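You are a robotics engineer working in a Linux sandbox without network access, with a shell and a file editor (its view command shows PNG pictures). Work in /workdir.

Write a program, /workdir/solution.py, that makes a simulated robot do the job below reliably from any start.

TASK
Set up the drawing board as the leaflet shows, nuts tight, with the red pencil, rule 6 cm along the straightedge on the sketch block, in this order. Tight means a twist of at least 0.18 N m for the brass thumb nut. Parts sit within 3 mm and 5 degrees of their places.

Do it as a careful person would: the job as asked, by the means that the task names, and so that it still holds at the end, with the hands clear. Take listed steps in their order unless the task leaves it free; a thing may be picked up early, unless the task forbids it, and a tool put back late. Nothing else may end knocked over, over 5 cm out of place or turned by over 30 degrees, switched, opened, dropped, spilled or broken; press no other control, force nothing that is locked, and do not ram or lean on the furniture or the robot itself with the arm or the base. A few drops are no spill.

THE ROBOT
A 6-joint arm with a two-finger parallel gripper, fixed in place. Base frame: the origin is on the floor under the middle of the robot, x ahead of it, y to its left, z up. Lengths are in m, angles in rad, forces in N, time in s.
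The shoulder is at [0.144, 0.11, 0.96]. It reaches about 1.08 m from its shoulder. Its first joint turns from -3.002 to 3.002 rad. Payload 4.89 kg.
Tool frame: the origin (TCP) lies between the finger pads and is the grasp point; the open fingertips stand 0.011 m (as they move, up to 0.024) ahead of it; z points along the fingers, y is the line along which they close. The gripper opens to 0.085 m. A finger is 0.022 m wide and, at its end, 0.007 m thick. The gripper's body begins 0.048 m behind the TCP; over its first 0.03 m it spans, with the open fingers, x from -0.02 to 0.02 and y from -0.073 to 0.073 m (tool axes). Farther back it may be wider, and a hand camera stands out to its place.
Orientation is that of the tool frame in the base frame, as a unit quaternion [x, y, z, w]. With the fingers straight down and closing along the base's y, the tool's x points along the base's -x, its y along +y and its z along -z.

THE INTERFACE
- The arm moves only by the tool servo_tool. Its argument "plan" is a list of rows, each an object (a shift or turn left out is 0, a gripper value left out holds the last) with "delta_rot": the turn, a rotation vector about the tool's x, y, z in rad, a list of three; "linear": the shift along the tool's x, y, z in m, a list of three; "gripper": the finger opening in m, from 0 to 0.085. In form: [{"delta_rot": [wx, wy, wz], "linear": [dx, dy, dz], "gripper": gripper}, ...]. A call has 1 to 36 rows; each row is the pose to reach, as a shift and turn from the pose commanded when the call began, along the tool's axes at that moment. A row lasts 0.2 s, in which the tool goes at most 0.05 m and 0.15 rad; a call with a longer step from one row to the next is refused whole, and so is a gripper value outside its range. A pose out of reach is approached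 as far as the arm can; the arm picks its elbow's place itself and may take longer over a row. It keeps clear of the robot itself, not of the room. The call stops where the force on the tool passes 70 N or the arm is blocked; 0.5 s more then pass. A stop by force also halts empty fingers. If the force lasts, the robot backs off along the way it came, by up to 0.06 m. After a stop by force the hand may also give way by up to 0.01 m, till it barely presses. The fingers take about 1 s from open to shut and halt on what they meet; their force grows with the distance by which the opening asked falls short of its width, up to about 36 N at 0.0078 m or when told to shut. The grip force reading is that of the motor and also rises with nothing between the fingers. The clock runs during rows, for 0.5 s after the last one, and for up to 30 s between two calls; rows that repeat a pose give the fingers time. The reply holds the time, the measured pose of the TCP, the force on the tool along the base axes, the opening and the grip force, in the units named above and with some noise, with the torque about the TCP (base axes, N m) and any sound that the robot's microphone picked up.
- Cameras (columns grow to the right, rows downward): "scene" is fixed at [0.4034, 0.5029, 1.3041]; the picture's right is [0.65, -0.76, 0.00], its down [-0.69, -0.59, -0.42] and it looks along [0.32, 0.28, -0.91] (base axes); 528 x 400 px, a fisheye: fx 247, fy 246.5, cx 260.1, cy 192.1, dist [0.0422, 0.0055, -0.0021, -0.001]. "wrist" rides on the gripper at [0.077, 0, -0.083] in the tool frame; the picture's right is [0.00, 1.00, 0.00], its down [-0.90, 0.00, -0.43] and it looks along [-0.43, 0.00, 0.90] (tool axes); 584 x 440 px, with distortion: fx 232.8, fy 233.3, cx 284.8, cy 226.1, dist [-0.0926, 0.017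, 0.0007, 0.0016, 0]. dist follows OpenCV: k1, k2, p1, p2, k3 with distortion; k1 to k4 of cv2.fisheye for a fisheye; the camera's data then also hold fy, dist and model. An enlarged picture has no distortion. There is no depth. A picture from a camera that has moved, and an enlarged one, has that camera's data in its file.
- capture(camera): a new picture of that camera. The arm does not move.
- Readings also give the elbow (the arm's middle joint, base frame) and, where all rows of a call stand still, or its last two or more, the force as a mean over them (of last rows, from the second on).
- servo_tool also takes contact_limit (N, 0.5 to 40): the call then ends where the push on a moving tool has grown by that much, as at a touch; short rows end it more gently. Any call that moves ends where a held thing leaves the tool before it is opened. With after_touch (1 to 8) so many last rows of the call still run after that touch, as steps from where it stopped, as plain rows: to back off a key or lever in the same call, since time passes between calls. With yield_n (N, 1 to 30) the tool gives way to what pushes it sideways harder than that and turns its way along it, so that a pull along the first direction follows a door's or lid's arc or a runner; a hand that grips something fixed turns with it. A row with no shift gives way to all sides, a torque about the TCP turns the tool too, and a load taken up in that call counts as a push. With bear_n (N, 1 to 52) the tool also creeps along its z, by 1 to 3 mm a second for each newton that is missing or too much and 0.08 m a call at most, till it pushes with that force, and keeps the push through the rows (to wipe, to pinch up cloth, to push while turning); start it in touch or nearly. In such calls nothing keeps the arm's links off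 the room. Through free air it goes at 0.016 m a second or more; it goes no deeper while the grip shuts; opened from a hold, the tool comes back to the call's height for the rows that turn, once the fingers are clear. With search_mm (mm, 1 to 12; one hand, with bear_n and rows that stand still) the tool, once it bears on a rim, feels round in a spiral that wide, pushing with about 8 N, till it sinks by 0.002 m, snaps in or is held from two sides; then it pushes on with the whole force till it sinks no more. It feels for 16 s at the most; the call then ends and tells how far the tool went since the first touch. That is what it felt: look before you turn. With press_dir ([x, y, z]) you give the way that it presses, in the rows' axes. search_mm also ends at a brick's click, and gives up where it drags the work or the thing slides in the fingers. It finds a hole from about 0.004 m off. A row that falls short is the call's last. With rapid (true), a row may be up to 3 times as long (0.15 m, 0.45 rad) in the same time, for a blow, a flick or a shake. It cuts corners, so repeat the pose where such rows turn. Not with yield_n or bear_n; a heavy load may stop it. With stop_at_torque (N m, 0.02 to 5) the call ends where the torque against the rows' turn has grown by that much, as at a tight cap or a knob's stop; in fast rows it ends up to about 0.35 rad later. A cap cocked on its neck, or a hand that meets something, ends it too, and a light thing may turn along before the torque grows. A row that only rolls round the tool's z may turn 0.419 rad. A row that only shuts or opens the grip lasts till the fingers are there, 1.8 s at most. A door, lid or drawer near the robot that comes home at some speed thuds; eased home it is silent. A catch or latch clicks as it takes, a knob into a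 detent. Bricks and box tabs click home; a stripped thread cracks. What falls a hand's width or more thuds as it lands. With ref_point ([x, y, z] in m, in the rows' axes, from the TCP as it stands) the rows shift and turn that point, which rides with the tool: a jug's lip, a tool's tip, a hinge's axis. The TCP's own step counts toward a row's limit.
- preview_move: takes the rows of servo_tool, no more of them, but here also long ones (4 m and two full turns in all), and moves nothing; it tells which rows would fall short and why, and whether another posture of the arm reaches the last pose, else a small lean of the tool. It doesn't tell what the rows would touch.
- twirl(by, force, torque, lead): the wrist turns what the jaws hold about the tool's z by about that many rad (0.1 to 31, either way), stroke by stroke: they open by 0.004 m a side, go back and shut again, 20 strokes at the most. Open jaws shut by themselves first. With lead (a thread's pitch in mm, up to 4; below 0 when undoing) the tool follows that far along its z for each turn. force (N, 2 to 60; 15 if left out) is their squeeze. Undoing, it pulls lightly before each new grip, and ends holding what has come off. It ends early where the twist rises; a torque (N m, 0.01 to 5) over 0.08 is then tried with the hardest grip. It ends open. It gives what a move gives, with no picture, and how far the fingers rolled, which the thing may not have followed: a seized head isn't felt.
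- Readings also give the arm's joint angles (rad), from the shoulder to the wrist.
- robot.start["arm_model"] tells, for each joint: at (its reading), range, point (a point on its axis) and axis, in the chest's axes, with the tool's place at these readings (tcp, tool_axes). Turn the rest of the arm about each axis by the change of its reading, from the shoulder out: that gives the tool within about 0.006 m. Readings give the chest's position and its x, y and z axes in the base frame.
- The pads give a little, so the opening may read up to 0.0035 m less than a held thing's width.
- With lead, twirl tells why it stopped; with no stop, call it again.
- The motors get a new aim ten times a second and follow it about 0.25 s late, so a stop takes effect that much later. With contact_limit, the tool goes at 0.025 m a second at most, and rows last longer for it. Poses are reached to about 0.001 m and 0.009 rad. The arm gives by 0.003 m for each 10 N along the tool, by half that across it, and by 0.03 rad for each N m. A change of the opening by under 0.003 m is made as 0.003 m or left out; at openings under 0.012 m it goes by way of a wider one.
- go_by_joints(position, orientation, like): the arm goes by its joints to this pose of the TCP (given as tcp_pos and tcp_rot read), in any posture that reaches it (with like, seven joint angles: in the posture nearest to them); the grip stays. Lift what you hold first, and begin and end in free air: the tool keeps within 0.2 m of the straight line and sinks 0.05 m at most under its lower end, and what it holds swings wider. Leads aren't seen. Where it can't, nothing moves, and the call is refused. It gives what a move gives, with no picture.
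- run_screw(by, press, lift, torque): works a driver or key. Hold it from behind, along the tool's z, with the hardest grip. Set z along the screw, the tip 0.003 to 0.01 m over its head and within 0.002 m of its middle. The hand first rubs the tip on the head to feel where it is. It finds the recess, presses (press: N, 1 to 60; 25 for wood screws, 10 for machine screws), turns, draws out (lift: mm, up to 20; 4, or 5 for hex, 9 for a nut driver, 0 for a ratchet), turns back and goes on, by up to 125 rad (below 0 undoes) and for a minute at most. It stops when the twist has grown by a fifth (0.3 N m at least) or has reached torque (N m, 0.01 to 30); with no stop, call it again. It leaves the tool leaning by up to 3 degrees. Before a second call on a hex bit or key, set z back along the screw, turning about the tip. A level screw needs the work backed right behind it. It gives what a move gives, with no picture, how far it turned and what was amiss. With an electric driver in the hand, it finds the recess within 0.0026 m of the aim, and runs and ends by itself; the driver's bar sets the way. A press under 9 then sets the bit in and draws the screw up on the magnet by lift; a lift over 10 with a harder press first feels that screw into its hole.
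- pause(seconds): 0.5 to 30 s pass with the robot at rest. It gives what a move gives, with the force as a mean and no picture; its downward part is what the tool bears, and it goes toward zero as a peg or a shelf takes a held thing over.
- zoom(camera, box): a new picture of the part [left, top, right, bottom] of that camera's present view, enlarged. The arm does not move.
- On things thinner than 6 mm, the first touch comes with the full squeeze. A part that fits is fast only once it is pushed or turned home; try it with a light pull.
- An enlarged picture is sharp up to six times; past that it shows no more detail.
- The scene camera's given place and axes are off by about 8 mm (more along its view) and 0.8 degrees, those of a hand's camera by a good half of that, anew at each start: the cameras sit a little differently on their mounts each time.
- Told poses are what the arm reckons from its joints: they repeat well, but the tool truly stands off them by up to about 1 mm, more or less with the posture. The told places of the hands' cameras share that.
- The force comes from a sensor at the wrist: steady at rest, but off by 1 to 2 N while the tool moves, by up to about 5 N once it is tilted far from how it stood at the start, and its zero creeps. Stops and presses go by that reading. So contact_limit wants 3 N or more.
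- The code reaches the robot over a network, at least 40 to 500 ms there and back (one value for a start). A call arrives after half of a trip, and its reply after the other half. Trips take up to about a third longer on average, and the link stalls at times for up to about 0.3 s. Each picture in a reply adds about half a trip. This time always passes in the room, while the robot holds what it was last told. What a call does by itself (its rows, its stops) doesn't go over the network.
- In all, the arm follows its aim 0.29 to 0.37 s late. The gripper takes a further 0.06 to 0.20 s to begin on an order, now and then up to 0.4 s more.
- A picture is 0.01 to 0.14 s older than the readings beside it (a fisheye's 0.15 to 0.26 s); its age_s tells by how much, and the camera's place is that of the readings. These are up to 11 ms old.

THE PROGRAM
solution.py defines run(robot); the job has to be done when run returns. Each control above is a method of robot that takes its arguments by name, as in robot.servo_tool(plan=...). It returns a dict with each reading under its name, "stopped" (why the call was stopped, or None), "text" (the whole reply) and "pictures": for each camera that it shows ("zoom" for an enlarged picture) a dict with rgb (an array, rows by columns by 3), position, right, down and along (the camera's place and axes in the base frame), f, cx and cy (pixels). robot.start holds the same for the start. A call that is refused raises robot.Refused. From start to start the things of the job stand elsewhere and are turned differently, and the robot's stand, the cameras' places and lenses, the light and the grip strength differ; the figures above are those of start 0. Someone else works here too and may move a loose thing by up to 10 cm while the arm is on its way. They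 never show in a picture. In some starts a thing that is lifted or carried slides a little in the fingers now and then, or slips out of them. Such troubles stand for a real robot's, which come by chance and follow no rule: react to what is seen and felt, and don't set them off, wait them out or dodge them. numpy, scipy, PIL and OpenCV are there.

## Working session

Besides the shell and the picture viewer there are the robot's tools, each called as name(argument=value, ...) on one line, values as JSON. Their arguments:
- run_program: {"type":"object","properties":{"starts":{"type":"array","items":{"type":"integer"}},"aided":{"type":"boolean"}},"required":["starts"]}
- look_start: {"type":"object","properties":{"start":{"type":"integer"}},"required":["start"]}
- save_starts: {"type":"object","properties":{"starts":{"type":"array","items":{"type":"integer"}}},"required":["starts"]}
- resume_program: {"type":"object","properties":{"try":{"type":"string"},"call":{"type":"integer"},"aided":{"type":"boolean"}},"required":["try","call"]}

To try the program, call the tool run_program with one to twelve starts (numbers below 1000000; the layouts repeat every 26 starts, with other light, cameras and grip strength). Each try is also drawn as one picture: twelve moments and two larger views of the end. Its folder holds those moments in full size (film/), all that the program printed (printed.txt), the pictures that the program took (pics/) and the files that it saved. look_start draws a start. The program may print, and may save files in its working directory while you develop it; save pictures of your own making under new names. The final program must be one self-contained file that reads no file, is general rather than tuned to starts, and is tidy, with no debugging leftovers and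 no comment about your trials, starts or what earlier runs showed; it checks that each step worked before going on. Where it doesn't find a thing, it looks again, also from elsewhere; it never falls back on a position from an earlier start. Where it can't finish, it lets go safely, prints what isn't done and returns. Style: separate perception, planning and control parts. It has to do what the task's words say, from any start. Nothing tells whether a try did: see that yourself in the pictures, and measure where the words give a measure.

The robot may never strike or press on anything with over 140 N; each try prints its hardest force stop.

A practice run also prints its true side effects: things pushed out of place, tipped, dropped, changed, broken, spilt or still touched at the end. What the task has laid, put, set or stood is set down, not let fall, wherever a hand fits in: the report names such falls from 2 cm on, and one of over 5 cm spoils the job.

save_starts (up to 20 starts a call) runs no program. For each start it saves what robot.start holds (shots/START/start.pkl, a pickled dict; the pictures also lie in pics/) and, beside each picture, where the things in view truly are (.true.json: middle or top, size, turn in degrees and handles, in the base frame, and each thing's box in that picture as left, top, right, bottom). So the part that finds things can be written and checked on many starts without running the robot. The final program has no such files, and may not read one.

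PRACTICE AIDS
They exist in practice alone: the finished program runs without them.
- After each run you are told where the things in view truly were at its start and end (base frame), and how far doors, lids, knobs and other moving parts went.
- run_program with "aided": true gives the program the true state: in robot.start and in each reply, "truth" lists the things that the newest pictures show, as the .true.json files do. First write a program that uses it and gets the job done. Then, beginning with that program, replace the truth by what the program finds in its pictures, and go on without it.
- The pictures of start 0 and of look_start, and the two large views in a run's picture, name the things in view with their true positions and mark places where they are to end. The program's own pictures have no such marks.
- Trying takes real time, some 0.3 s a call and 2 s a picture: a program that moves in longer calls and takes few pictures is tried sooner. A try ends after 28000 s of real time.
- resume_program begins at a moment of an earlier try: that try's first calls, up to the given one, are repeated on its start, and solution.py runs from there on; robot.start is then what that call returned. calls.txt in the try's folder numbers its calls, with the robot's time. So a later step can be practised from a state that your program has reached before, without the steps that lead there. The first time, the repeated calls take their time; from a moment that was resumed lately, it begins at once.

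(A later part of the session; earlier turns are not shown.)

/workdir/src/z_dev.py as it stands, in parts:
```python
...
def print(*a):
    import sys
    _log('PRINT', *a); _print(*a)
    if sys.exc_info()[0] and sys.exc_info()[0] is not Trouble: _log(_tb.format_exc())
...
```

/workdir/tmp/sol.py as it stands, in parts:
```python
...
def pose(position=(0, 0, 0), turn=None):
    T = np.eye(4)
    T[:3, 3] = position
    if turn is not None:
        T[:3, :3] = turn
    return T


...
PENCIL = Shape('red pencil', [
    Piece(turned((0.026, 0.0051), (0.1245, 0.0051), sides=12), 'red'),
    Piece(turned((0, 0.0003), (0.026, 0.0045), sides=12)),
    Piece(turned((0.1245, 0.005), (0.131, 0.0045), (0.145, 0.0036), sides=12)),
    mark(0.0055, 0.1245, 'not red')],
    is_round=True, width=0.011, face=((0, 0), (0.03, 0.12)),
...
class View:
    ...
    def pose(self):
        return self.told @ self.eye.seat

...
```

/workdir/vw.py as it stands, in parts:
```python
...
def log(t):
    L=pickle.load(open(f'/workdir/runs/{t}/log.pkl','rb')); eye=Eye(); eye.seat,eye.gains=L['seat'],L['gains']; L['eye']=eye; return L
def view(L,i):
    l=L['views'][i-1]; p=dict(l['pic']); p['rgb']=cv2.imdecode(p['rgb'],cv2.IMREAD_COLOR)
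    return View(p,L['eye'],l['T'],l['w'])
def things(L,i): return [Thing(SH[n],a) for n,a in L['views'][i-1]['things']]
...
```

```bash
cd /workdir && python3 build.py && ls runs | tr '\n' ' ' && cat stats.py lg.sh vw.py ed.py off.py t16.py t20.py t23.py t24.py t11.py
```

```text
001_start0 003_start0 004_start0 005_start6 006_start8 007_start11 007_start34 007_start7 007_start8 008_start8 009_start8 011_start1 011_start10 011_start11 011_start12 011_start2 011_start3 011_start4 011_start5 011_start6 011_start7 011_start8 011_start9 012_start0 012_start11 012_start3 012_start9 013_start0 014_start0 015_start1 015_start10 015_start11 015_start12 015_start2 015_start3 015_start4 015_start5 015_start6 015_start7 015_start8 015_start9 016_start1 017_start27 017_start29 017_start31 017_start33 017_start36 017_start38 import glob,re,sys
for d in sorted(glob.glob(f'runs/{sys.argv[1]}_*')):
    out=[];cur=None
    for l in open(d+'/dev.txt'):
        m=re.search(r'\] take = (\w+ ?\w*) \[',l)
        if m: cur=[m.group(1)[-4:].strip(),0]; out.append(cur)
        m=re.search(r'touch = (True|False) ([a-z][\w ]*) \[',l)
        if m and cur: cur[1]+=1
    print(d[-8:],' '.join(f'{a}:{b}' for a,b in out))
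#!/bin/bash
# lg.sh try from to  (by sim time)
awk -v a=$2 -v b=$3 '{t=substr($1,2)+0} (t>=a && t<=b)' runs/$1/dev.txt | grep -v "roll =\|pause \|servo_tool stopped" | cut -c1-${4:-200}
"""vw.py TRY idx... : overlays of logged views (idx = picture number as in dev.txt pN, 1-based)"""
from off import *
SH={s.name:s for s in (BOARD, KIT, BLOCK, STRAIGHTEDGE, PENCIL, NUT, PEG)}
def log(t):
    L=pickle.load(open(f'/workdir/runs/{t}/log.pkl','rb')); eye=Eye(); eye.seat,eye.gains=L['seat'],L['gains']; L['eye']=eye; return L
def view(L,i):
    l=L['views'][i-1]; p=dict(l['pic']); p['rgb']=cv2.imdecode(p['rgb'],cv2.IMREAD_COLOR)
    return View(p,L['eye'],l['T'],l['w'])
def things(L,i): return [Thing(SH[n],a) for n,a in L['views'][i-1]['things']]
def grid(ims,cols,path='/workdir/tmp/v.png'):
    h=max(i.shape[0] for i in ims); w=max(i.shape[1] for i in ims); rows=(len(ims)+cols-1)//cols
    S=np.zeros((rows*h,cols*w,3),np.uint8)
    for k,im in enumerate(ims): S[k//cols*h:k//cols*h+im.shape[0],k%cols*w:k%cols*w+im.shape[1]]=im
    cv2.imwrite(path,S[...,::-1])
if __name__=='__main__':
    a=sys.argv[1:]; raw='raw' in a; a=[x for x in a if x!='raw']; L=log(a[0]); ims=[]
    for i in map(int,a[1:]):
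        v=view(L,i); im=draw(v,[] if raw else things(L,min(i+1,len(L['views']))) ); im=cv2.resize(im,(584,440),interpolation=cv2.INTER_AREA); cv2.putText(im,str(i),(5,20),0,0.7,(255,0,255),2); ims.append(im)
    grid(ims,min(len(ims),3 if len(ims)!=4 else 2))
import os; os.chdir('/workdir')
def edit(p,*pairs):
    p='src/'+p; s=open(p).read()
    for a,b in zip(pairs[::2],pairs[1::2]):
        assert s.count(a)==1,(p,a,s.count(a))
        s=s.replace(a,b)
    open(p,'w').write(s)
def between(p,a,b):
    s=open('src/'+p).read(); return s[s.index(a):s.index(b,s.index(a))]
import pickle,time,sys
from build import source
import os
open(f'/workdir/tmp/sol{os.getpid()}.tmp','w').write(source()); os.replace(f'/workdir/tmp/sol{os.getpid()}.tmp','/workdir/tmp/sol.py')
sys.path.insert(0,'/workdir/tmp')
from sol import *
import sol
from showlog import sheet
np.set_printoptions(precision=4,suppress=True,linewidth=160)
def load(s): return pickle.load(open(f'/workdir/runs/011_start{s}/log.pkl','rb'))
def V(l,eye):
    T=l['T'] if 'T' in l else pose(l['p'],l['R'])
    return View(l['pic'],eye,T,l['w'])
def tr(l,name): return [t for t in l['truth'] if t['name']==name]
def setup(L):
    eye=Eye(); vs=[V(l,eye) for l in L if l['tag']=='cal']; B,sc=calibrate(eye,vs); B=level_pose(B[:3,3],wrap(2*heading(B))/2); balance(eye,vs,B)
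    return eye,B
def draw(v,items,hand=False,crop=None,scale=1):
    im=cv2.resize(v.rgb,None,fx=scale,fy=scale,interpolation=cv2.INTER_CUBIC) if scale!=1 else v.rgb.copy()
    im=np.clip(im*1.3,0,255).astype(np.uint8)
    for th in items:
        shape,at=th.shape,th.at
        for col in dict.fromkeys(p.colour for p in shape.pieces):
            P,N=silhouette(v,[p for p in shape.pieces if p.colour==col],at,3)
            for u in (v.project(P)+0.5)*scale-0.5:
                if abs(u).max()<5000: cv2.circle(im,tuple((u*8).round().astype(int).tolist()),4,(0,255,0) if col else (0,200,255),-1,cv2.LINE_8,3)
    if hand:
        m=cv2.resize(v.fingers.astype(np.uint8),im.shape[1::-1],interpolation=cv2.INTER_NEAREST); cv2.drawContours(im,cv2.findContours(m,cv2.RETR_LIST,cv2.CHAIN_APPROX_NONE)[0],-1,(255,0,255),1)
    return im
from t11 import *
import re,glob
def cases(run,name):
    for d in sorted(glob.glob(f'runs/{run}*')):
        tr=d[5:]; L=None; n=0
        for l in open(d+'/dev.txt'):
            if f'examine = {name}' in l:
                n+=1
                if n>9: break
                L=L or log(tr); i=int(re.search(r' p(\d+)\]',l).group(1))
                close=[view(L,j) for j in range(i-6,i+1) if view(L,j).focal[0]>400][-3:]
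                T=things(L,i-1); th=min([t for t in T if t.shape.name==name],key=lambda t:np.linalg.norm(close[0].project(t.middle[None])[0]-close[0].size/2))
                yield tr,i,l,close,th,[t for t in T if t is not th]
if __name__=='__main__':
  for tr,i,l,close,th,others in cases(sys.argv[1],'thumb nut'):
    B=others[0].at; t0=time.time()
    a,sa=fit(close,th,others,0.005,0.004,0.2)
    flip=Thing(NUT,a.at@pose(NUT.middle,rot(EX*np.pi))@pose(-NUT.middle))
    b,sb=fit(close,flip,others,0.005,0.004,0.2)
    f=lambda t,s:f'z{(t.corners[:,2].min()-B[2,3])*1000:.1f} l{np.degrees(lean(t.at)):.0f} s{s:.2f}'
    print(tr[9:],i,l.split('lean')[1].split()[0],l.split()[-1],'|',f(a,sa),'|',f(b,sb))
from vw import *
def setup(tr,call):
    L=log(tr); d=[d for c,n,d in L['states'] if c==call][-1]
    reach=Reach({'arm_model':L['arm_model'],'chest position':L['chest']}); sc=Scene(d['things'][0][1]); sc.things=[Thing(SH[n],a) for n,a,_ in d['things']]
    for t,(_,_,f) in zip(sc.things,d['things']): t.fitted=f
    return sc,Planner(reach,sc)
def solve(sc,pl,th,goals,n=4):
    out=[]
    for _ in range(n):
        t0=time.time(); p=pl.transfer(th,pl.stages(th,goals))
        if not p: out.append(f'NONE {time.time()-t0:.0f}s'); break
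        fin=any(p.goal is g for g in goals); tip=fingertip(th.shape.width)
        x,_,z=apply(inverse(p.grasp),th.shape.face).T; under=np.sum((np.abs(x)<0.0105)&(z>-0.013)&(z<tip-0.0005))
        out.append(f"{np.degrees(slope(squared_up(th)@p.grasp)):.0f}>{np.degrees(slope(p.goal@p.grasp)):.0f} u{under} {'GOAL' if fin else 'rest l%.0f'%np.degrees(lean(p.goal))} {time.time()-t0:.0f}s")
        if fin: break
        th.at=p.goal
    return ' | '.join(out)
if __name__=='__main__':
    sc,pl=setup('015_start1',695)
    for t in sc.things: print(t.shape.name,t.fitted,(inverse(sc.board)@t.at)[:3,3],np.degrees(lean(t.at)))
    peg=sc.loose(PEG)[0]
    print(solve(sc,pl,peg,spun(sc.board@PEG_PLACES[1].at)))
from t20 import *
rng=np.random.default_rng(int(sys.argv[2])); kind=sys.argv[1]
for n in range(int(sys.argv[3])):
    tr=f'015_start{rng.choice([2,3,4,5,6,7,8,9,10,11])}'; L=log(tr)
    step={'peg':'push_in_peg','pegd':'push_in_peg','nut':'screw_on','nutd':'screw_on','pencil':'rule_line'}[kind]
    call=[c for c,nm,d in L['states'] if nm==step][0]; sc,pl=setup(tr,call)
    shape={'peg':PEG,'nut':NUT,'pen':PENCIL}[kind[:3]]; th=sc.loose(shape)[0]; others=sc.without(th)
    while True:
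        turn=rot(EX*np.pi) if kind[-1]=='d' else rot(UP*rng.uniform(0,6.28))@rot(EY*np.pi/2)
        p=apply(sc.board,(rng.uniform(-0.11,0.21),rng.uniform(-0.31,0.12),0.1)); c=shape.corners@turn.T
        fl=[sc.floor_under(np.r_[q[:2],p[2]],th) for q in (p+(shape.skin@turn.T)[::5]-c.mean(0))]
        if np.ptp(fl)<0.001 and fl[0]<sc.board[2,3]+0.006: break
    th.at=pose(np.r_[(p-c.mean(0))[:2],fl[0]-c[:,2].min()],turn)
    goals=spun(sc.holder) if shape is PENCIL else spun(sc.board@(PEG_PLACES if shape is PEG else NUT_PLACES)[0].at)
    print(tr[4:],(apply(inverse(sc.board),th.middle)*1000).round(),round(np.degrees(np.arctan2(turn[1,2],turn[0,2]))),solve(sc,pl,th,goals),flush=True)
from vw import *
import glob,re
ims=[]
for d in sorted(glob.glob(f'runs/{sys.argv[1]}*')):
    ls=[l for l in open(d+'/dev.txt') if 'line measures' in l and ' 0.0 cm' not in l]
    if not ls: continue
    L=log(d[5:])
    for l in ls[-int(sys.argv[2]) if len(sys.argv)>2 else -1:]:
        i=int(re.search(r' p(\d+)\]',l).group(1)); v=view(L,i); T=things(L,i); r=[t for t in T if t.shape is STRAIGHTEDGE][0]; B=T[0].at
        yaw=heading(B)+wrap(2*(heading(r.at)-heading(B)))/2; e=level_pose(np.r_[r.at[:2,3],B[2,3]+PAPER_HEIGHT],yaw)@pose((-PLATE_HALF_WIDTH,0,0))
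        a,c=np.arange(-0.045,0.045,0.0001),np.arange(-0.006,0.003,0.0001)
        im=read_at(v.rgb,v.project(apply(e,box(c,a,[0])).reshape(len(c),len(a),3))).copy(); im[60,::6]=(255,0,0)
        cv2.putText(im,d[14:]+' '+l.split()[-2],(2,16),0,0.5,(255,0,255),1); ims.append(np.pad(im,((0,4),(0,4),(0,0))))
grid(ims,2)
from vw import *
def gapdraw(v,th,others,reach=0.001,scale=1):
    im=np.clip(v.rgb*1.2,0,255).astype(np.uint8); im=cv2.resize(im,None,fx=scale,fy=scale,interpolation=cv2.INTER_CUBIC)
    P,O,G,px=outline_gaps([v],th,reach,others); sc=np.exp(-0.5*(G/(0.0004+0.7*px))**2)
    for u,s in zip((v.project(P)+0.5)*scale-0.5,sc):
        cv2.circle(im,tuple(u.round().astype(int).tolist()),2,(255,0,0) if not s>0.05 else (255,255,0) if s<0.6 else (0,255,0),-1)
    cv2.putText(im,f'{np.nansum(sc)/max(1,len(sc)):.2f} n{len(sc)}',(5,20),0,0.7,(255,0,255),2)
    return im
if __name__=='__main__':
    L=log(sys.argv[1]); ims=[]
    for a in sys.argv[3:]:
        i,j=(map(int,a.split(':')) if ':' in a else (int(a),int(a)+1))
        T=things(L,min(j,len(L['views']))); v=view(L,i)
        c=[t for t in T if t.shape.name.startswith(sys.argv[2])]
        th=min(c,key=lambda t:np.linalg.norm(v.project(t.middle[None])[0]-v.size/2))
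        ims.append(gapdraw(v,th,[t for t in T if t is not th]))
    grid(ims,min(3,len(ims)))
```

```bash
cd /workdir && for r in runs/01[2-7]_start*; do if [ -f $r/dev.txt ]; then echo "== $r"; grep -n -B2 "left the fingers" $r/dev.txt | grep -E "servo_tool|PRINT" | cut -c1-150; fi; done 2>/dev/null | head -120
```

```text
== runs/012_start0
27-[168 c111 p46]    servo_tool stopped in row 5: the held thing left the tool; the commanded pose is now the measured one [0.6739, 0.1175, 0.8457] F 
28:[168 c111 p46] PRINT Mishap: the thumb nut left the fingers.
== runs/012_start11
== runs/012_start3
== runs/012_start9
== runs/013_start0
== runs/014_start0
== runs/015_start1
264-[1309 c651 p252]    servo_tool stopped in row 6: the held thing left the tool [0.8948, -0.0378, 0.9006] F [0.0, 0.4, -0.8] M [-0.07, -0.01, -0.01]
265:[1309 c651 p252] PRINT Mishap: the peg left the fingers.
== runs/015_start10
== runs/015_start11
== runs/015_start12
== runs/015_start2
== runs/015_start3
== runs/015_start4
== runs/015_start5
== runs/015_start6
== runs/015_start7
== runs/015_start8
126-[970 c346 p131]    servo_tool stopped in row 4: the held thing left the tool [0.5535, 0.0714, 0.823] F [0.2, 0.5, -0.2] M [-0.07, 0.02, -0.02] w 0
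127:[970 c346 p131] PRINT Mishap: the peg left the fingers.
189-[1238 c528 p225]    servo_tool stopped in row 7: the held thing left the tool [0.6772, 0.0186, 0.9208] F [-0.3, 0.8, 0.1] M [-0.13, -0.04, -0.04] 
190:[1238 c528 p225] PRINT Mishap: the red pencil left the fingers.
== runs/015_start9
== runs/016_start1
== runs/017_start27
419-[1896 c1102 p371]    servo_tool stopped in row 21: the held thing left the tool [0.8132, 0.0449, 0.9205] F [-0.1, 0.6, -0.1] M [-0.1, 0.01, 0.04] 
420:[1896 c1102 p371] PRINT Mishap: the red pencil left the fingers.
== runs/017_start29
8-[101 c59 p27]    servo_tool stopped in row 4: the held thing left the tool [0.7352, 0.6329, 0.8011] F [2.1, -1.0, -0.7] M [0.2, 0.29, 0.12] w 0.0 {}
9:[101 c59 p27] PRINT Mishap: the sketch block left the fingers.
268-[1326 c760 p324]    servo_tool stopped in row 5: the held thing left the tool [0.7115, 0.5468, 0.8413] F [1.5, -1.1, -0.4] M [0.19, 0.23, 0.01] w 
269:[1326 c760 p324] PRINT Mishap: the red pencil left the fingers.
== runs/017_start31
== runs/017_start33
8-[96 c58 p27]    servo_tool stopped in row 4: the held thing left the tool [0.711, 0.5798, 0.8014] F [-0.6, 0.8, -0.4] M [-0.11, -0.08, -0.02] w 0.0 
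9:[96 c58 p27] PRINT Mishap: the sketch block left the fingers.
18-[149 c88 p38]    servo_tool stopped in row 19: the held thing left the tool [0.7035, 0.3594, 0.8351] F [-0.7, 1.0, 0.1] M [-0.15, -0.07, 0.01] w 0.
19:[149 c88 p38] PRINT Mishap: the sketch block left the fingers.
183-[953 c510 p196]    servo_tool stopped in row 6: the held thing left the tool [0.4617, 0.0965, 0.8198] F [-1.2, 2.0, -0.5] M [-0.25, -0.18, -0.07] 
184:[953 c510 p196] PRINT Mishap: the peg left the fingers.
== runs/017_start36
== runs/017_start38
157-[879 c434 p165]    servo_tool stopped in row 4: the held thing left the tool [0.5988, 0.2027, 0.8224] F [-0.2, -0.5, 0.4] M [0.09, -0.04, 0.01] w 
158:[879 c434 p165] PRINT Mishap: the peg left the fingers.
173-[952 c475 p185]    servo_tool stopped in row 15: the held thing left the tool [0.5946, 0.308, 0.8256] F [-0.3, -0.2, 1.0] M [0.05, -0.07, 0.0] w 0
174:[952 c475 p185] PRINT Mishap: the peg left the fingers.
189-[1030 c525 p211]    servo_tool stopped in row 17: the held thing left the tool [0.5739, 0.3681, 0.8295] F [-0.3, 0.1, 1.5] M [0.04, -0.05, 0.0] w 
190:[1030 c525 p211] PRINT Mishap: the peg left the fingers.
```

```bash
cd /workdir && ./lg.sh 017_start38 760 1150 230 | grep -v "touch =\|track_board\|regard" | head -70; echo; ./lg.sh 017_start33 800 1050 230 | grep -v "touch =\|track_board\|regard" | head -40; ls runs/017_start38
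```

```text
[761 c349 p120] examine = thumb nut [104.9 -55.1  15.9] lean 0.0 yaw -163.7 s0.93
[761 c349 p120] screw_on = True
[761 c349 p120] fit_part > 
[774 c357 p124] survey = straightedge [177.8  -0.5 -12.3] lean 1.6 yaw -179.9
[785 c369 p133] examine = straightedge [176.9  -0.1 -12.5] lean 0.0 yaw -180.0 s0.77
[785 c369 p133] take > slope 0>0 open 0.028 yaw 90>90 grasp [ 0.      0.     30.1802]
[801 c376 p134] take = straightedge [177.   -0.1 -12.5] lean 0.0 yaw -179.8 s0.72 w 0.0139 load [ 0.1323 -0.     30.0104]
[816 c385 p136] fit_part = False
[816 c385 p136] fit_part > 
[830 c398 p145] examine = straightedge [ 0.  -0.6  5. ] lean 0.0 yaw 179.7 s0.76
[830 c398 p145] fit_part = True
[830 c398 p145] push_in_peg > 
[830 c398 p145] fit_part > 
[841 c410 p154] examine = straightedge [ 0.  -0.6  5. ] lean 0.0 yaw 179.7 s0.75
[841 c410 p154] fit_part = True
[841 c410 p154] fit_part > 
[856 c418 p158] survey = red pencil [ 135.7 -221.3  -16.4] lean 1.4 yaw 1.9; peg [   5.2 -187.4  -20.3] lean 0.7 yaw 3.7; peg [ -53.1 -301.5  -21.6] lean 0.9 yaw 0.3
[866 c427 p164] examine = peg [   4.8 -187.6  -20. ] lean 0.0 yaw 1.0 s0.91
[866 c427 p164] take > slope 0>0 open 0.029 yaw -0>30 grasp [ 0.      0.     53.1647]
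[879 c434 p165] PRINT Mishap: the peg left the fingers.
[879 c434 p165] recover > 
[885 c437 p165] push_in_peg > 
[885 c437 p165] fit_part > 
[899 c450 p174] examine = straightedge [ 0.1 -0.5  5. ] lean 0.0 yaw 179.7 s0.74
[899 c450 p174] fit_part = True
[899 c450 p174] fit_part > 
[913 c458 p178] survey = red pencil [ 135.6 -221.4  -16.4] lean 1.4 yaw 1.9; peg [ -53.2 -301.4  -21.6] lean 0.9 yaw 0.3; peg [   2.  -175.5  -15.4] lean 81.8 yaw 7.2
[924 c467 p184] examine = peg [   4.4 -176.1  -14.8] lean 86.5 yaw 1.5 s0.90
[924 c467 p184] take > slope 3>0 open 0.059 yaw 2>-90 grasp [-18.6384  -4.      22.35  ]
[948 c474 p185] take = peg [   4.3 -176.1  -14.8] lean 86.5 yaw -88.1 s0.84 w 0.0449 load [-3.8555 22.35   18.671 ]
[948 c474 p185] park > peg [ 18.4 239.4  -8.6] lean 90.0 yaw -179.9
[952 c475 p185] PRINT Mishap: the peg left the fingers.
[952 c475 p185] recover > 
[958 c478 p185] push_in_peg > 
[958 c478 p185] fit_part > 
[972 c491 p194] examine = straightedge [ 0.  -0.6  5. ] lean 0.0 yaw 179.7 s0.74
[972 c491 p194] fit_part = True
[972 c491 p194] fit_part > 
[997 c508 p204] survey = red pencil [ 135.6 -221.4  -16.4] lean 1.4 yaw 1.9; peg [ -33.2 -181.9  -14.4] lean 86.9 yaw -33.4; peg [ -53.3 -301.4  -21.6] lean 0.9 yaw 0.3
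[1008 c517 p210] examine = peg [ -33.5 -181.9  -14.8] lean 86.3 yaw -33.6 s0.87
[1008 c517 p210] take > slope 34>53 open 0.023 yaw 54>30 grasp [-21.6612   0.      39.5374]
[1025 c524 p211] take = peg [ -33.7 -182.   -14.8] lean 86.3 yaw 53.7 s0.83 w 0.0149 load [17.7298  0.     41.6132]
[1025 c524 p211] park > peg [ -4.3 239.3 -20.5] lean 0.0 yaw 30.1
[1030 c525 p211] PRINT Mishap: the peg left the fingers.
[1030 c525 p211] recover > 
[1035 c528 p211] push_in_peg > 
[1035 c528 p211] fit_part > 
[1047 c541 p220] examine = straightedge [-0.  -0.6  5. ] lean 0.0 yaw 179.7 s0.76
[1047 c541 p220] fit_part = True
[1047 c541 p220] fit_part > 
[1093 c569 p234] survey = red pencil [ 135.5 -221.3  -16.4] lean 1.4 yaw 1.9; peg [ -53.3 -301.4  -21.6] lean 0.9 yaw 0.3
[1103 c578 p240] examine = peg [ -53.  -299.7  -20. ] lean 0.0 yaw 3.8 s0.89
[1103 c578 p240] take > slope 0>0 open 0.029 yaw 30>30 grasp [ 0.      0.     53.1647]
[1116 c585 p241] take = peg [ -53.5 -299.8  -20. ] lean 0.0 yaw 0.1 s0.92 w 0.0149 load [-0.5106  0.     52.8948]
[1125 c590 p244] sight_lug = off [ 0.3416 -0.3398 -0.    ] s0.91
[1143 c598 p244] fit_part = False
[1143 c598 p244] push_in_peg = False
[1143 c598 p244] push_in_peg > 

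[804 c400 p143] examine = straightedge [175.9  -1.2 -12.2] lean 0.0 yaw 179.9 s0.70
[804 c400 p143] take > slope 0>0 open 0.028 yaw 90>90 grasp [ 0.      0.     30.1802]
[818 c407 p144] take = straightedge [176.2  -1.1 -12.2] lean 0.0 yaw 179.8 s0.69 w 0.014 load [ 0.2239 -0.     30.516 ]
[832 c417 p147] fit_part = False
[832 c417 p147] fit_part > 
[845 c430 p156] examine = straightedge [-0.2 -0.5  5. ] lean 0.0 yaw -179.8 s0.73
[845 c430 p156] fit_part = True
[845 c430 p156] push_in_peg > 
[845 c430 p156] fit_part > 
[856 c442 p165] examine = straightedge [-0.3 -0.6  5. ] lean 0.0 yaw -179.8 s0.72
[856 c442 p165] fit_part = True
[856 c442 p165] fit_part > 
[868 c450 p169] survey = red pencil [ 133.7 -221.7  -16.2] lean 1.2 yaw -2.4; peg [-105.2 -244.7  -22.1] lean 4.5 yaw 0.3; peg [ 143.7 -256.4  -21.1] lean 2.0 yaw 0.4
[878 c459 p175] examine = peg [-104.1 -240.6  -20. ] lean 0.0 yaw 0.7 s0.88
[878 c459 p175] take > slope 0>0 open 0.029 yaw -0>30 grasp [ 0.      0.     53.1647]
[891 c466 p176] take = peg [-103.7 -240.6  -20. ] lean 0.0 yaw -0.1 s0.9 w 0.0148 load [-0.4654  0.     53.1661]
[895 c468 p176] DROP peg [ -79.5 -183.6   51.7] lean 11.2 yaw 5.2
[897 c469 p176] PRINT Mishap: forced drop.
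[897 c469 p176] recover > 
[902 c472 p176] push_in_peg > 
[902 c472 p176] fit_part > 
[913 c485 p185] examine = straightedge [-0.1 -0.6  5. ] lean 0.0 yaw -179.8 s0.74
[913 c485 p185] fit_part = True
[913 c485 p185] fit_part > 
[927 c493 p189] survey = red pencil [ 133.7 -221.8  -16.2] lean 1.2 yaw -2.4; peg [ 143.7 -256.6  -21.1] lean 2.0 yaw 0.3; peg [ -97.  -186.5  -23.8] lean 84.4 yaw -56.9
[937 c502 p195] examine = peg [ -96.1 -186.9  -15.9] lean 97.5 yaw -91.2 s0.88
[937 c502 p195] take > slope 15>7 open 0.029 yaw 17>-90 grasp [-20.9836   0.      39.7625]
[952 c509 p196] take = peg [ -95.7 -187.   -15.8] lean 97.5 yaw 17.0 s0.96 w 0.0148 load [-37.0262  -0.      26.1899]
[952 c509 p196] park > peg [ -6.2 216.   -8.6] lean 90.0 yaw 89.9
[953 c510 p196] PRINT Mishap: the peg left the fingers.
[953 c510 p196] recover > 
[958 c513 p196] push_in_peg > 
[958 c513 p196] fit_part > 
[971 c526 p205] examine = straightedge [-0.3 -0.6  5. ] lean 0.0 yaw -179.8 s0.74
[971 c526 p205] fit_part = True
[971 c526 p205] fit_part > 
[1015 c554 p219] survey = red pencil [ 133.6 -221.8  -16.2] lean 1.2 yaw -2.4; peg [ 143.7 -256.6  -21.1] lean 2.0 yaw 0.3
[1026 c563 p225] examine = peg [ 144.7 -255.3  -20. ] lean 0.0 yaw -0.4 s0.87
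[1026 c563 p225] take > slope 15>15 open 0.029 yaw 90>30 grasp [ -0.     -11.9111  50.5434]
[1047 c570 p226] take = peg [ 144.8 -255.2  -20. ] lean 0.0 yaw -0.2 s0.93 w 0.0148 load [ 1.4784  0.     52.1006]
calls.txt
dev.txt
film
film.png
log.pkl
pics
printed.txt
solution.py
```

```bash
cd /workdir && for s in 1 2 3 4 5 6 7 8 9 10 11 12; do grep -m1 "find_board =" runs/015_start$s/dev.txt | cut -c1-100; grep -m1 "survey =" runs/015_start$s/dev.txt | sed 's/ lean [0-9.]* yaw [-0-9.]*//g' | cut -c20-400; done
```

```text
[38 c18 p8] find_board = [0.6951 0.2402 0.7595] yaw 0.14 seat [1.4858 0.6363 3.1136]
 = kit board [  34.7 -220.5  -19.9]; sketch block [  2.3 206.5 -20.4]; straightedge [177.8  -0.3 -11.8]; red pencil [ 134.1 -218.7  -17.1]; thumb nut [  69.4 -160.7  -18.2]; thumb nut [ 100.6 -276.   -18.6]; peg [ 201.4 -278.1  -21.8]; peg [  11.9 -307.3  -30.2]
[30 c18 p8] find_board = [0.5448 0.3401 0.7598] yaw -0.18 seat [ 2.3914 -5.8131  2.7414]
 = kit board [  35.9 -219.9  -20.3]; sketch block [ 24.2 354.9 -20.5]; straightedge [177.6  -0.2 -11.4]; red pencil [ 135.9 -221.6  -16.7]; thumb nut [  -7.8 -168.7  -18.2]; peg [  82.5 -194.3  -20.5]; thumb nut [ 177.7 -253.2  -18. ]; peg [ -81.9 -219.7  -21.4]
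[39 c18 p8] find_board = [0.6956 0.3393 0.7595] yaw -0.23 seat [-0.0229  4.1617 -9.2169]
 = kit board [  35.6 -219.9  -20.3]; sketch block [ 35.  317.2 -19.8]; straightedge [177.5  -0.  -12.6]; red pencil [ 136.  -225.1  -16.4]; peg [  64.4 -171.7  -20. ]; thumb nut [ 129.5 -308.6  -29.1]; thumb nut [  67.2 -301.6  -23.3]; peg [ -40.5 -184.8  -20.4]
[37 c18 p8] find_board = [0.6944 0.29   0.7592] yaw -0.20 seat [-1.1816 -1.3294 -0.7803]
y = kit board [  35.9 -219.8  -20. ]; sketch block [ 81.8 292.2 -18.8]; straightedge [177.9   0.3 -13.2]; red pencil [ 135.2 -223.1  -15.9]; thumb nut [ 190.3 -270.9  -20.2]; thumb nut [ 188.  -271.   -20.5]; peg [ 176.4 -184.8  -20.2]; peg [  93.5 -275.2  -20.2]
[31 c18 p8] find_board = [0.6953 0.2403 0.7597] yaw -0.05 seat [-0.1525 -0.4571  1.2546]
 = kit board [  35.4 -220.   -20.1]; sketch block [-63.6 235.8 -20.5]; straightedge [177.5   0.1 -11.9]; red pencil [ 135.2 -220.7  -16.6]; peg [ 182.1 -166.   -20.8]; peg [  16.2 -152.9  -19.4]; thumb nut [ 130.2 -276.9  -18. ]; thumb nut [ -27.6 -271.4  -21.3]
[36 c18 p8] find_board = [0.6949 0.1885 0.7595] yaw -0.10 seat [ 2.0568 -0.4568 -3.5289]
 = kit board [  35.2 -220.   -19.9]; sketch block [186.2 257.5 -18.9]; straightedge [178.   -0.3 -11.8]; red pencil [ 135.6 -220.8  -16.5]; thumb nut [ 151.  -150.8  -20. ]; thumb nut [  90.5 -259.6  -18.5]; peg [ -67.5 -193.8  -20.6]; peg [ -56.8 -298.2  -21.3]
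[32 c18 p8] find_board = [0.5948 0.29   0.7596] yaw 0.12 seat [ -1.9646   1.1148 -14.7336]
 = kit board [  34.4 -220.3  -19.7]; sketch block [116.1 289.4 -19.6]; straightedge [177.6  -0.3 -13. ]; red pencil [ 135.9 -218.4  -16.6]; thumb nut [  56.1 -303.2  -22.5]; thumb nut [ 144.6 -309.4  -27.5]; peg [-103.2 -242.3  -20.6]; peg [ 148.1 -250.5  -21.7]
[34 c18 p8] find_board = [0.5455 0.2409 0.7599] yaw -0.12 seat [ 2.0744  7.5506 11.5787]
 = kit board [  35.6 -220.   -19.8]; sketch block [133.9 223.9 -20.2]; straightedge [178.   -0.3 -12.3]; red pencil [ 135.2 -221.   -16.5]; peg [ 102.8 -199.7  -20.6]; thumb nut [  54.  -296.6  -19.1]; peg [   8.  -168.5  -19.5]; thumb nut [ -55.  -167.   -19.8]
[34 c18 p8] find_board = [0.6953 0.3403 0.7595] yaw -0.11 seat [-4.429  -1.3323 -7.9408]
 = kit board [  35.6 -219.9  -20.2]; sketch block [186.8 279.1 -17.6]; straightedge [177.7   0.  -11.8]; red pencil [ 135.6 -221.8  -16.2]; thumb nut [ 100.3 -282.2  -18.8]; thumb nut [  -7.2 -296.6  -20.6]; peg [ 198.5 -290.8  -20.7]; peg [ -90.4 -216.5  -20.8]
[35 c18 p8] find_board = [0.6963 0.2397 0.7603] yaw 0.19 seat [  3.3186  -0.6083 -14.9254]
 = kit board [  34.5 -220.7  -20.6]; sketch block [ 17.6 217.9 -20.4]; straightedge [177.4  -0.2 -11.1]; red pencil [ 133.5 -215.5  -15.7]; thumb nut [ 189.5 -149.5  -18. ]; thumb nut [ 118.7 -313.8  -27.7]; peg [  83.3 -252.5  -20.9]; peg [ -77.8 -314.   -29.6]
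[32 c18 p8] find_board = [0.5952 0.2403 0.7597] yaw 0.06 seat [ 1.9985  1.6869 -3.319 ]
 = kit board [  34.8 -220.   -19.9]; sketch block [108.2 255.4 -20.7]; straightedge [177.4  -0.1 -11.7]; red pencil [ 134.7 -219.3  -16.5]; thumb nut [ -11.6 -248.9  -20.4]; peg [ 196.7 -244.   -20.8]; peg [ 205.7 -282.3  -21.4]; thumb nut [ -98.9 -215.1  -20.1]
[39 c18 p8] find_board = [0.595  0.3903 0.7605] yaw -0.23 seat [ 2.2379 -3.3516 -3.5468]
 = kit board [  36.2 -219.5  -20. ]; sketch block [-23.6 218.2 -21.1]; straightedge [176.9   0.1 -12.1]; red pencil [ 136.9 -222.1  -16.5]; thumb nut [  94.8 -183.3  -18.5]; peg [   4.8 -186.9  -21.3]; peg [ -54.4 -299.8  -21.2]; thumb nut [-110.  -201.5  -24.8]
```

```bash
cd /workdir && cat > t25.py <<'E'
import glob,re,sys
for d in sorted(glob.glob(f'runs/{sys.argv[1]}_*')):
    name=None
    for l in open(d+'/dev.txt'):
        m=re.search(r'\] take = (\w+ ?\w*) \[',l)
        if m: name=m.group(1)
        m=re.search(r'regard s([\d.]+) shift \[(.*?)\] turn \[(.*?)\]',l)
        if m:
            s=[float(x) for x in m.group(2).split()]; t=[float(x) for x in m.group(3).split()]
            if max(map(abs,s))>1.5 and max(map(abs,t))<1 or max(map(abs,t))>3: print(d[5:],l.split(']')[0],name,m.group(1),[round(x,1) for x in s],t)
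E
python3 t25.py 015; python3 t25.py 017
```

```text
015_start12 [449 c192 p72 thumb nut 0.59 [-17.5, -0.0, 2.5] [-0.0, -70.2, 0.0]
015_start5 [795 c278 p100 straightedge 0.77 [-0.1, -0.3, -1.8] [0.0, 0.4, 0.0]
015_start9 [112 c61 p28 sketch block 0.88 [-5.1, 0.1, 4.3] [-0.1, -4.9, -0.1]
017_start27 [1505 c856 p309 red pencil 0.78 [0.5, 0.1, 4.7] [0.0, 0.0, -0.0]
017_start27 [1665 c957 p339 red pencil 0.8 [-0.3, -0.2, 4.2] [0.0, -0.5, 0.0]
017_start27 [1862 c1086 p371 red pencil 0.83 [0.2, 0.2, 4.8] [0.0, -0.1, -0.0]
017_start29 [945 c490 p186 peg 0.82 [-0.2, 0.2, 1.9] [0.0, -0.1, -0.0]
017_start29 [1528 c892 p358 red pencil 0.73 [-0.1, 0.3, 3.9] [0.0, -0.3, 0.0]
017_start29 [1678 c1000 p391 red pencil 0.65 [0.0, 0.3, 5.0] [-0.0, -0.3, -0.0]
017_start29 [1714 c1027 p392 red pencil 0.83 [0.7, 0.3, 5.0] [0.0, 0.1, -0.0]
017_start29 [1818 c1100 p424 red pencil 0.82 [-0.1, 0.3, 4.4] [0.0, -0.3, -0.0]
017_start29 [1949 c1197 p429 red pencil 0.73 [0.6, 0.2, -2.3] [0.0, 0.5, -0.0]
017_start29 [2065 c1280 p462 red pencil 0.77 [-0.0, 0.5, 3.4] [0.0, -0.2, -0.0]
017_start29 [2220 c1382 p495 red pencil 0.83 [0.3, -0.1, 3.9] [0.0, -0.1, 0.0]
017_start29 [2352 c1470 p525 red pencil 0.84 [0.1, -0.1, 4.9] [0.0, -0.3, 0.0]
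017_start29 [2532 c1591 p558 red pencil 0.81 [0.1, 0.3, 3.6] [-0.0, -0.2, -0.0]
017_start29 [2676 c1682 p588 red pencil 0.59 [-0.2, 0.3, 4.1] [-0.0, -0.4, -0.0]
017_start29 [2851 c1799 p620 red pencil 0.8 [-0.1, 0.3, 4.2] [0.0, -0.3, -0.0]
017_start29 [3011 c1901 p650 red pencil 0.78 [0.5, 0.4, 5.2] [0.0, 0.0, -0.0]
017_start31 [298 c137 p58 thumb nut 0.8 [0.8, -0.2, 2.2] [-0.0, 0.6, -0.0]
017_start31 [1311 c637 p282 red pencil 0.82 [-0.0, 0.0, 1.9] [-0.0, 0.4, 0.0]
017_start31 [2032 c997 p410 red pencil 0.74 [0.1, -0.1, 3.3] [-0.0, -0.2, -0.0]
017_start31 [2209 c1099 p442 red pencil 0.79 [-0.1, -0.3, 3.4] [-0.0, -0.4, 0.0]
017_start31 [2367 c1187 p472 red pencil 0.78 [0.2, -0.2, 4.1] [-0.0, -0.2, 0.0]
017_start31 [2552 c1294 p502 red pencil 0.87 [0.3, -0.1, 4.7] [0.0, -0.1, 0.0]
017_start31 [2739 c1394 p534 red pencil 0.75 [-0.3, -0.5, 4.8] [0.0, -0.6, 0.0]
017_start31 [2928 c1494 p566 red pencil 0.92 [0.2, -0.4, 5.0] [0.0, -0.2, 0.0]
017_start31 [3110 c1596 p599 red pencil 0.86 [0.2, -0.5, 4.2] [-0.0, -0.2, 0.0]
017_start31 [3314 c1705 p632 red pencil 0.76 [0.1, -0.4, 4.2] [-0.0, -0.2, 0.0]
017_start31 [3509 c1810 p665 red pencil 0.83 [-0.3, -0.1, 3.7] [-0.0, -0.5, 0.0]
017_start31 [3742 c1940 p703 red pencil 0.78 [0.0, -0.3, 3.9] [-0.0, -0.3, 0.0]
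017_start31 [3908 c2032 p733 red pencil 0.8 [-0.3, -0.0, -2.6] [-0.0, -0.1, 0.0]
017_start31 [3957 c2058 p735 red pencil 0.74 [-0.6, -0.2, -2.3] [0.0, -0.3, -0.0]
017_start31 [3966 c2064 p736 red pencil 0.73 [0.3, -0.1, -2.3] [0.0, 0.2, -0.0]
017_start33 [556 c283 p105 thumb nut 0.87 [-0.2, 0.3, -2.0] [0.0, 0.6, 0.0]
017_start38 [806 c378 p135 straightedge 0.77 [-0.2, 0.2, -1.5] [0.0, 0.8, 0.0]
```

View /workdir/runs/017_start38/film.png

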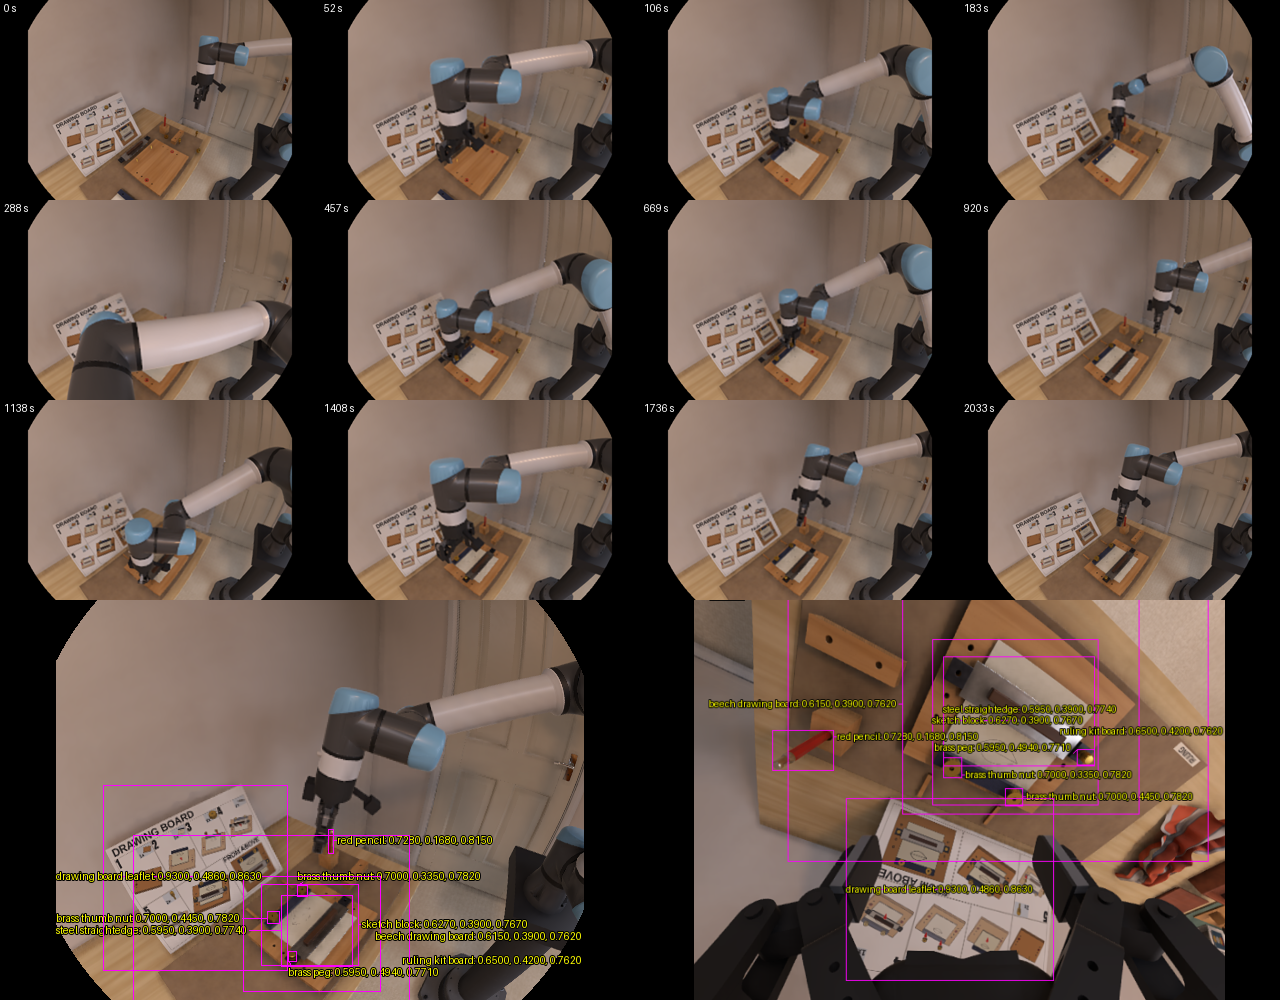

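```bash
cd /workdir && cat > t26.py <<'E'
from vw import *
import re,glob
def pcases(runs):
    for d in sorted(sum([glob.glob(f'runs/{r}*') for r in runs],[])):
        tr=d[5:]; L=None; n=0
        for l in open(d+'/dev.txt'):
            if 'examine = red pencil' in l:
                n+=1
                if n>8: break
                L=L or log(tr); i=int(re.search(r' p(\d+)\]',l).group(1))
                vs=[view(L,j) for j in range(i-5,i+1)]
                T=things(L,min(i+1,len(L['views']))); th=[t for t in T if t.shape is PENCIL]
                if not th: continue
                yield tr,i,l,vs[1::2],vs[0::2],th[0],[t for t in T if t is not th[0]]
if __name__=='__main__':
    C=list(pcases(['015','017'])); pickle.dump([(a,b,c,[dict(v.__dict__) for v in cl],[dict(v.__dict__) for v in w],(th.shape.name,th.at),[(o.shape.name,o.at) for o in ot]) for a,b,c,cl,w,th,ot in C],open('tmp/pc.pkl','wb'))
    ims=[]
    for tr,i,l,close,wide,th,others in C:
        print(tr,i,l.split('pencil')[1].strip(),[round(v.focal[0]) for v in close],[round(np.linalg.norm(v.pose[:3,3]-th.middle),2) for v in close])
E
python3 t26.py
```

```text
015_start10 207 [ 135.9 -220.6  -16.5] lean 1.7 yaw 4.3 s0.58 [842, 703, 939] [np.float64(0.26), np.float64(0.26), np.float64(0.26)]
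015_start10 227 [ 136.2 -219.4  -16.5] lean 1.2 yaw 13.4 s0.57 [735, 807, 919] [np.float64(0.26), np.float64(0.26), np.float64(0.26)]
015_start11 203 [ 135.7 -219.3  -15.8] lean 2.0 yaw -3.3 s0.61 [662, 933, 879] [np.float64(0.25), np.float64(0.25), np.float64(0.26)]
015_start11 223 [ 136.  -220.4  -15.8] lean 1.6 yaw 3.3 s0.60 [669, 906, 844] [np.float64(0.25), np.float64(0.25), np.float64(0.26)]
015_start2 211 [ 136.6 -218.6  -16.2] lean 2.6 yaw 1.9 s0.54 [585, 671, 900] [np.float64(0.24), np.float64(0.25), np.float64(0.24)]
015_start2 231 [ 137.7 -219.8  -16.2] lean 3.3 yaw -8.8 s0.55 [577, 663, 864] [np.float64(0.24), np.float64(0.25), np.float64(0.24)]
015_start3 205 [ 136.2 -220.   -16.2] lean 1.7 yaw 17.4 s0.52 [770, 1175, 949] [np.float64(0.26), np.float64(0.22), np.float64(0.26)]
015_start3 225 [ 137.4 -220.1  -16.2] lean 2.8 yaw 19.5 s0.53 [1128, 809, 928] [np.float64(0.22), np.float64(0.26), np.float64(0.26)]
015_start4 245 [ 136.9 -218.9  -15.9] lean 1.9 yaw -1.2 s0.51 [662, 692, 900] [np.float64(0.25), np.float64(0.25), np.float64(0.25)]
015_start4 265 [ 136.5 -219.8  -15.9] lean 3.1 yaw 8.2 s0.45 [652, 717, 887] [np.float64(0.25), np.float64(0.25), np.float64(0.25)]
015_start5 207 [ 136.1 -220.   -15.9] lean 2.2 yaw -1.7 s0.67 [665, 644, 906] [np.float64(0.25), np.float64(0.25), np.float64(0.25)]
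015_start5 227 [ 136.  -219.2  -15.9] lean 1.3 yaw -4.3 s0.65 [648, 669, 874] [np.float64(0.25), np.float64(0.25), np.float64(0.25)]
015_start6 203 [ 136.1 -219.5  -15.8] lean 1.9 yaw 0.5 s0.69 [666, 694, 919] [np.float64(0.25), np.float64(0.25), np.float64(0.25)]
015_start6 225 [ 136.  -219.7  -15.8] lean 1.9 yaw -4.4 s0.67 [677, 690, 919] [np.float64(0.25), np.float64(0.25), np.float64(0.25)]
015_start6 245 [ 136.7 -219.2  -15.8] lean 1.2 yaw -27.9 s0.56 [707, 670, 900] [np.float64(0.25), np.float64(0.25), np.float64(0.25)]
015_start7 207 [ 138.7 -219.   -15.7] lean 1.8 yaw 3.8 s0.59 [714, 855, 983] [np.float64(0.26), np.float64(0.27), np.float64(0.26)]
015_start7 227 [ 139.1 -219.7  -15.7] lean 0.5 yaw -0.1 s0.58 [731, 823, 932] [np.float64(0.26), np.float64(0.27), np.float64(0.26)]
015_start8 224 [ 134.7 -219.4  -15.7] lean 2.5 yaw 5.4 s0.50 [584, 907, 741] [np.float64(0.24), np.float64(0.24), np.float64(0.25)]
015_start8 246 [ 138.7 -220.6  -15.7] lean 4.8 yaw -16.0 s0.50 [561, 982, 738] [np.float64(0.24), np.float64(0.24), np.float64(0.25)]
015_start8 266 [ 134.6 -221.   -15.7] lean 1.0 yaw 174.8 s0.59 [581, 888, 734] [np.float64(0.24), np.float64(0.24), np.float64(0.25)]
015_start9 203 [ 135.3 -221.3  -16. ] lean 1.7 yaw -1.5 s0.57 [768, 1155, 924] [np.float64(0.26), np.float64(0.22), np.float64(0.26)]
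015_start9 223 [ 135.6 -220.9  -16. ] lean 2.8 yaw -1.7 s0.59 [1158, 772, 905] [np.float64(0.22), np.float64(0.26), np.float64(0.25)]
017_start27 236 [ 134.  -220.   -15.6] lean 1.8 yaw 2.6 s0.75 [680, 638, 883] [np.float64(0.24), np.float64(0.24), np.float64(0.25)]
017_start27 242 [ 134.1 -219.5  -15.6] lean 2.0 yaw 5.6 s0.71 [877, 640, 672] [np.float64(0.25), np.float64(0.24), np.float64(0.24)]
017_start27 264 [  71.2 -118.8   10.5] lean 90.0 yaw 18.0 s0.70 [931, 650, 659] [np.float64(0.29), np.float64(0.28), np.float64(0.28)]
017_start27 270 [  71.5 -118.9   10.6] lean 90.0 yaw 18.0 s0.68 [659, 938, 655] [np.float64(0.28), np.float64(0.29), np.float64(0.28)]
017_start27 301 [ 134.2 -219.7  -15.6] lean 2.4 yaw -6.2 s0.53 [743, 500, 509] [np.float64(0.24), np.float64(0.24), np.float64(0.24)]
017_start27 307 [ 135.3 -219.1  -15.6] lean 2.8 yaw 0.6 s0.67 [646, 650, 895] [np.float64(0.24), np.float64(0.24), np.float64(0.25)]
017_start27 331 [ 133.1 -217.7  -15.6] lean 1.1 yaw -33.1 s0.68 [694, 689, 883] [np.float64(0.24), np.float64(0.24), np.float64(0.25)]
017_start27 337 [ 133.7 -219.2  -15.6] lean 0.4 yaw -28.9 s0.72 [859, 644, 680] [np.float64(0.25), np.float64(0.24), np.float64(0.24)]
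017_start29 289 [ 134.3 -220.   -16.1] lean 1.8 yaw 2.2 s0.71 [708, 902, 896] [np.float64(0.24), np.float64(0.21), np.float64(0.24)]
017_start29 295 [ 134.5 -219.9  -16.1] lean 1.9 yaw 4.0 s0.72 [896, 913, 690] [np.float64(0.24), np.float64(0.21), np.float64(0.24)]
017_start29 317 [ 139.5 -311.9  -14.7] lean 90.0 yaw 36.3 s0.76 [1110, 806, 791] [np.float64(0.3), np.float64(0.31), np.float64(0.3)]
017_start29 323 [ 139.2 -311.8  -14.7] lean 89.8 yaw 36.1 s0.76 [791, 1110, 797] [np.float64(0.3), np.float64(0.3), np.float64(0.3)]
017_start29 334 [ 48.2 158.6 -13.8] lean 90.6 yaw 44.3 s0.71 [967, 857, 701] [np.float64(0.3), np.float64(0.3), np.float64(0.31)]
017_start29 340 [ 48.  158.4 -13.7] lean 90.5 yaw 44.2 s0.69 [712, 974, 837] [np.float64(0.3), np.float64(0.3), np.float64(0.3)]
017_start29 350 [ 132.4 -219.8  -16.1] lean 3.6 yaw 2.1 s0.71 [878, 960, 717] [np.float64(0.24), np.float64(0.21), np.float64(0.24)]
017_start29 356 [ 132.4 -220.3  -16.1] lean 3.6 yaw 3.5 s0.70 [734, 920, 821] [np.float64(0.24), np.float64(0.21), np.float64(0.24)]
017_start31 246 [ 135.9 -219.5  -15.9] lean 1.8 yaw -3.0 s0.77 [690, 634, 919] [np.float64(0.25), np.float64(0.25), np.float64(0.25)]
017_start31 252 [ 135.9 -219.4  -15.9] lean 1.8 yaw -2.1 s0.78 [919, 631, 686] [np.float64(0.25), np.float64(0.25), np.float64(0.25)]
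017_start31 274 [ 237.4 -193.8  -12.6] lean 90.4 yaw 86.7 s0.76 [828, 533, 568] [np.float64(0.31), np.float64(0.28), np.float64(0.31)]
017_start31 280 [ 237.5 -193.6  -13.5] lean 89.9 yaw 82.6 s0.75 [568, 527, 826] [np.float64(0.31), np.float64(0.28), np.float64(0.31)]
017_start31 288 [ -5.5 166.9 -14. ] lean 90.0 yaw -0.5 s0.70 [1155, 765, 803] [np.float64(0.31), np.float64(0.28), np.float64(0.31)]
017_start31 294 [ -5.6 166.7 -14. ] lean 89.9 yaw 175.2 s0.68 [802, 759, 1165] [np.float64(0.31), np.float64(0.28), np.float64(0.31)]
017_start31 302 [ -4.7 167.7 -14.9] lean 89.7 yaw 4.0 s0.70 [779, 1165, 809] [np.float64(0.28), np.float64(0.31), np.float64(0.31)]
017_start31 308 [ -4.8 167.8 -14.5] lean 89.9 yaw 3.6 s0.70 [809, 765, 1165] [np.float64(0.31), np.float64(0.28), np.float64(0.31)]
017_start36 263 [ 135.9 -218.9  -16.2] lean 1.5 yaw 5.6 s0.55 [755, 662, 960] [np.float64(0.25), np.float64(0.26), np.float64(0.25)]
017_start36 269 [ 137.9 -219.4  -16.2] lean 1.9 yaw 3.1 s0.59 [932, 673, 735] [np.float64(0.25), np.float64(0.25), np.float64(0.25)]
017_start36 291 [ 142.2 -179.4  -19.7] lean 70.5 yaw -36.7 s0.73 [551, 1029, 562] [np.float64(0.3), np.float64(0.3), np.float64(0.3)]
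017_start36 297 [ 141.6 -179.8  -19.2] lean 70.5 yaw -21.5 s0.66 [563, 1021, 548] [np.float64(0.3), np.float64(0.3), np.float64(0.3)]
017_start36 305 [ 135.8 -219.6  -16.2] lean 2.3 yaw 146.2 s0.57 [746, 684, 925] [np.float64(0.25), np.float64(0.25), np.float64(0.25)]
017_start36 311 [ 136.6 -219.   -16.2] lean 2.1 yaw 150.3 s0.58 [939, 705, 709] [np.float64(0.25), np.float64(0.25), np.float64(0.25)]
017_start36 335 [ 134.4 -218.6  -16.2] lean 3.0 yaw -43.5 s0.59 [770, 677, 886] [np.float64(0.25), np.float64(0.26), np.float64(0.25)]
017_start36 341 [ 134.8 -218.4  -16.2] lean 3.0 yaw -32.3 s0.65 [880, 689, 771] [np.float64(0.25), np.float64(0.25), np.float64(0.25)]
```

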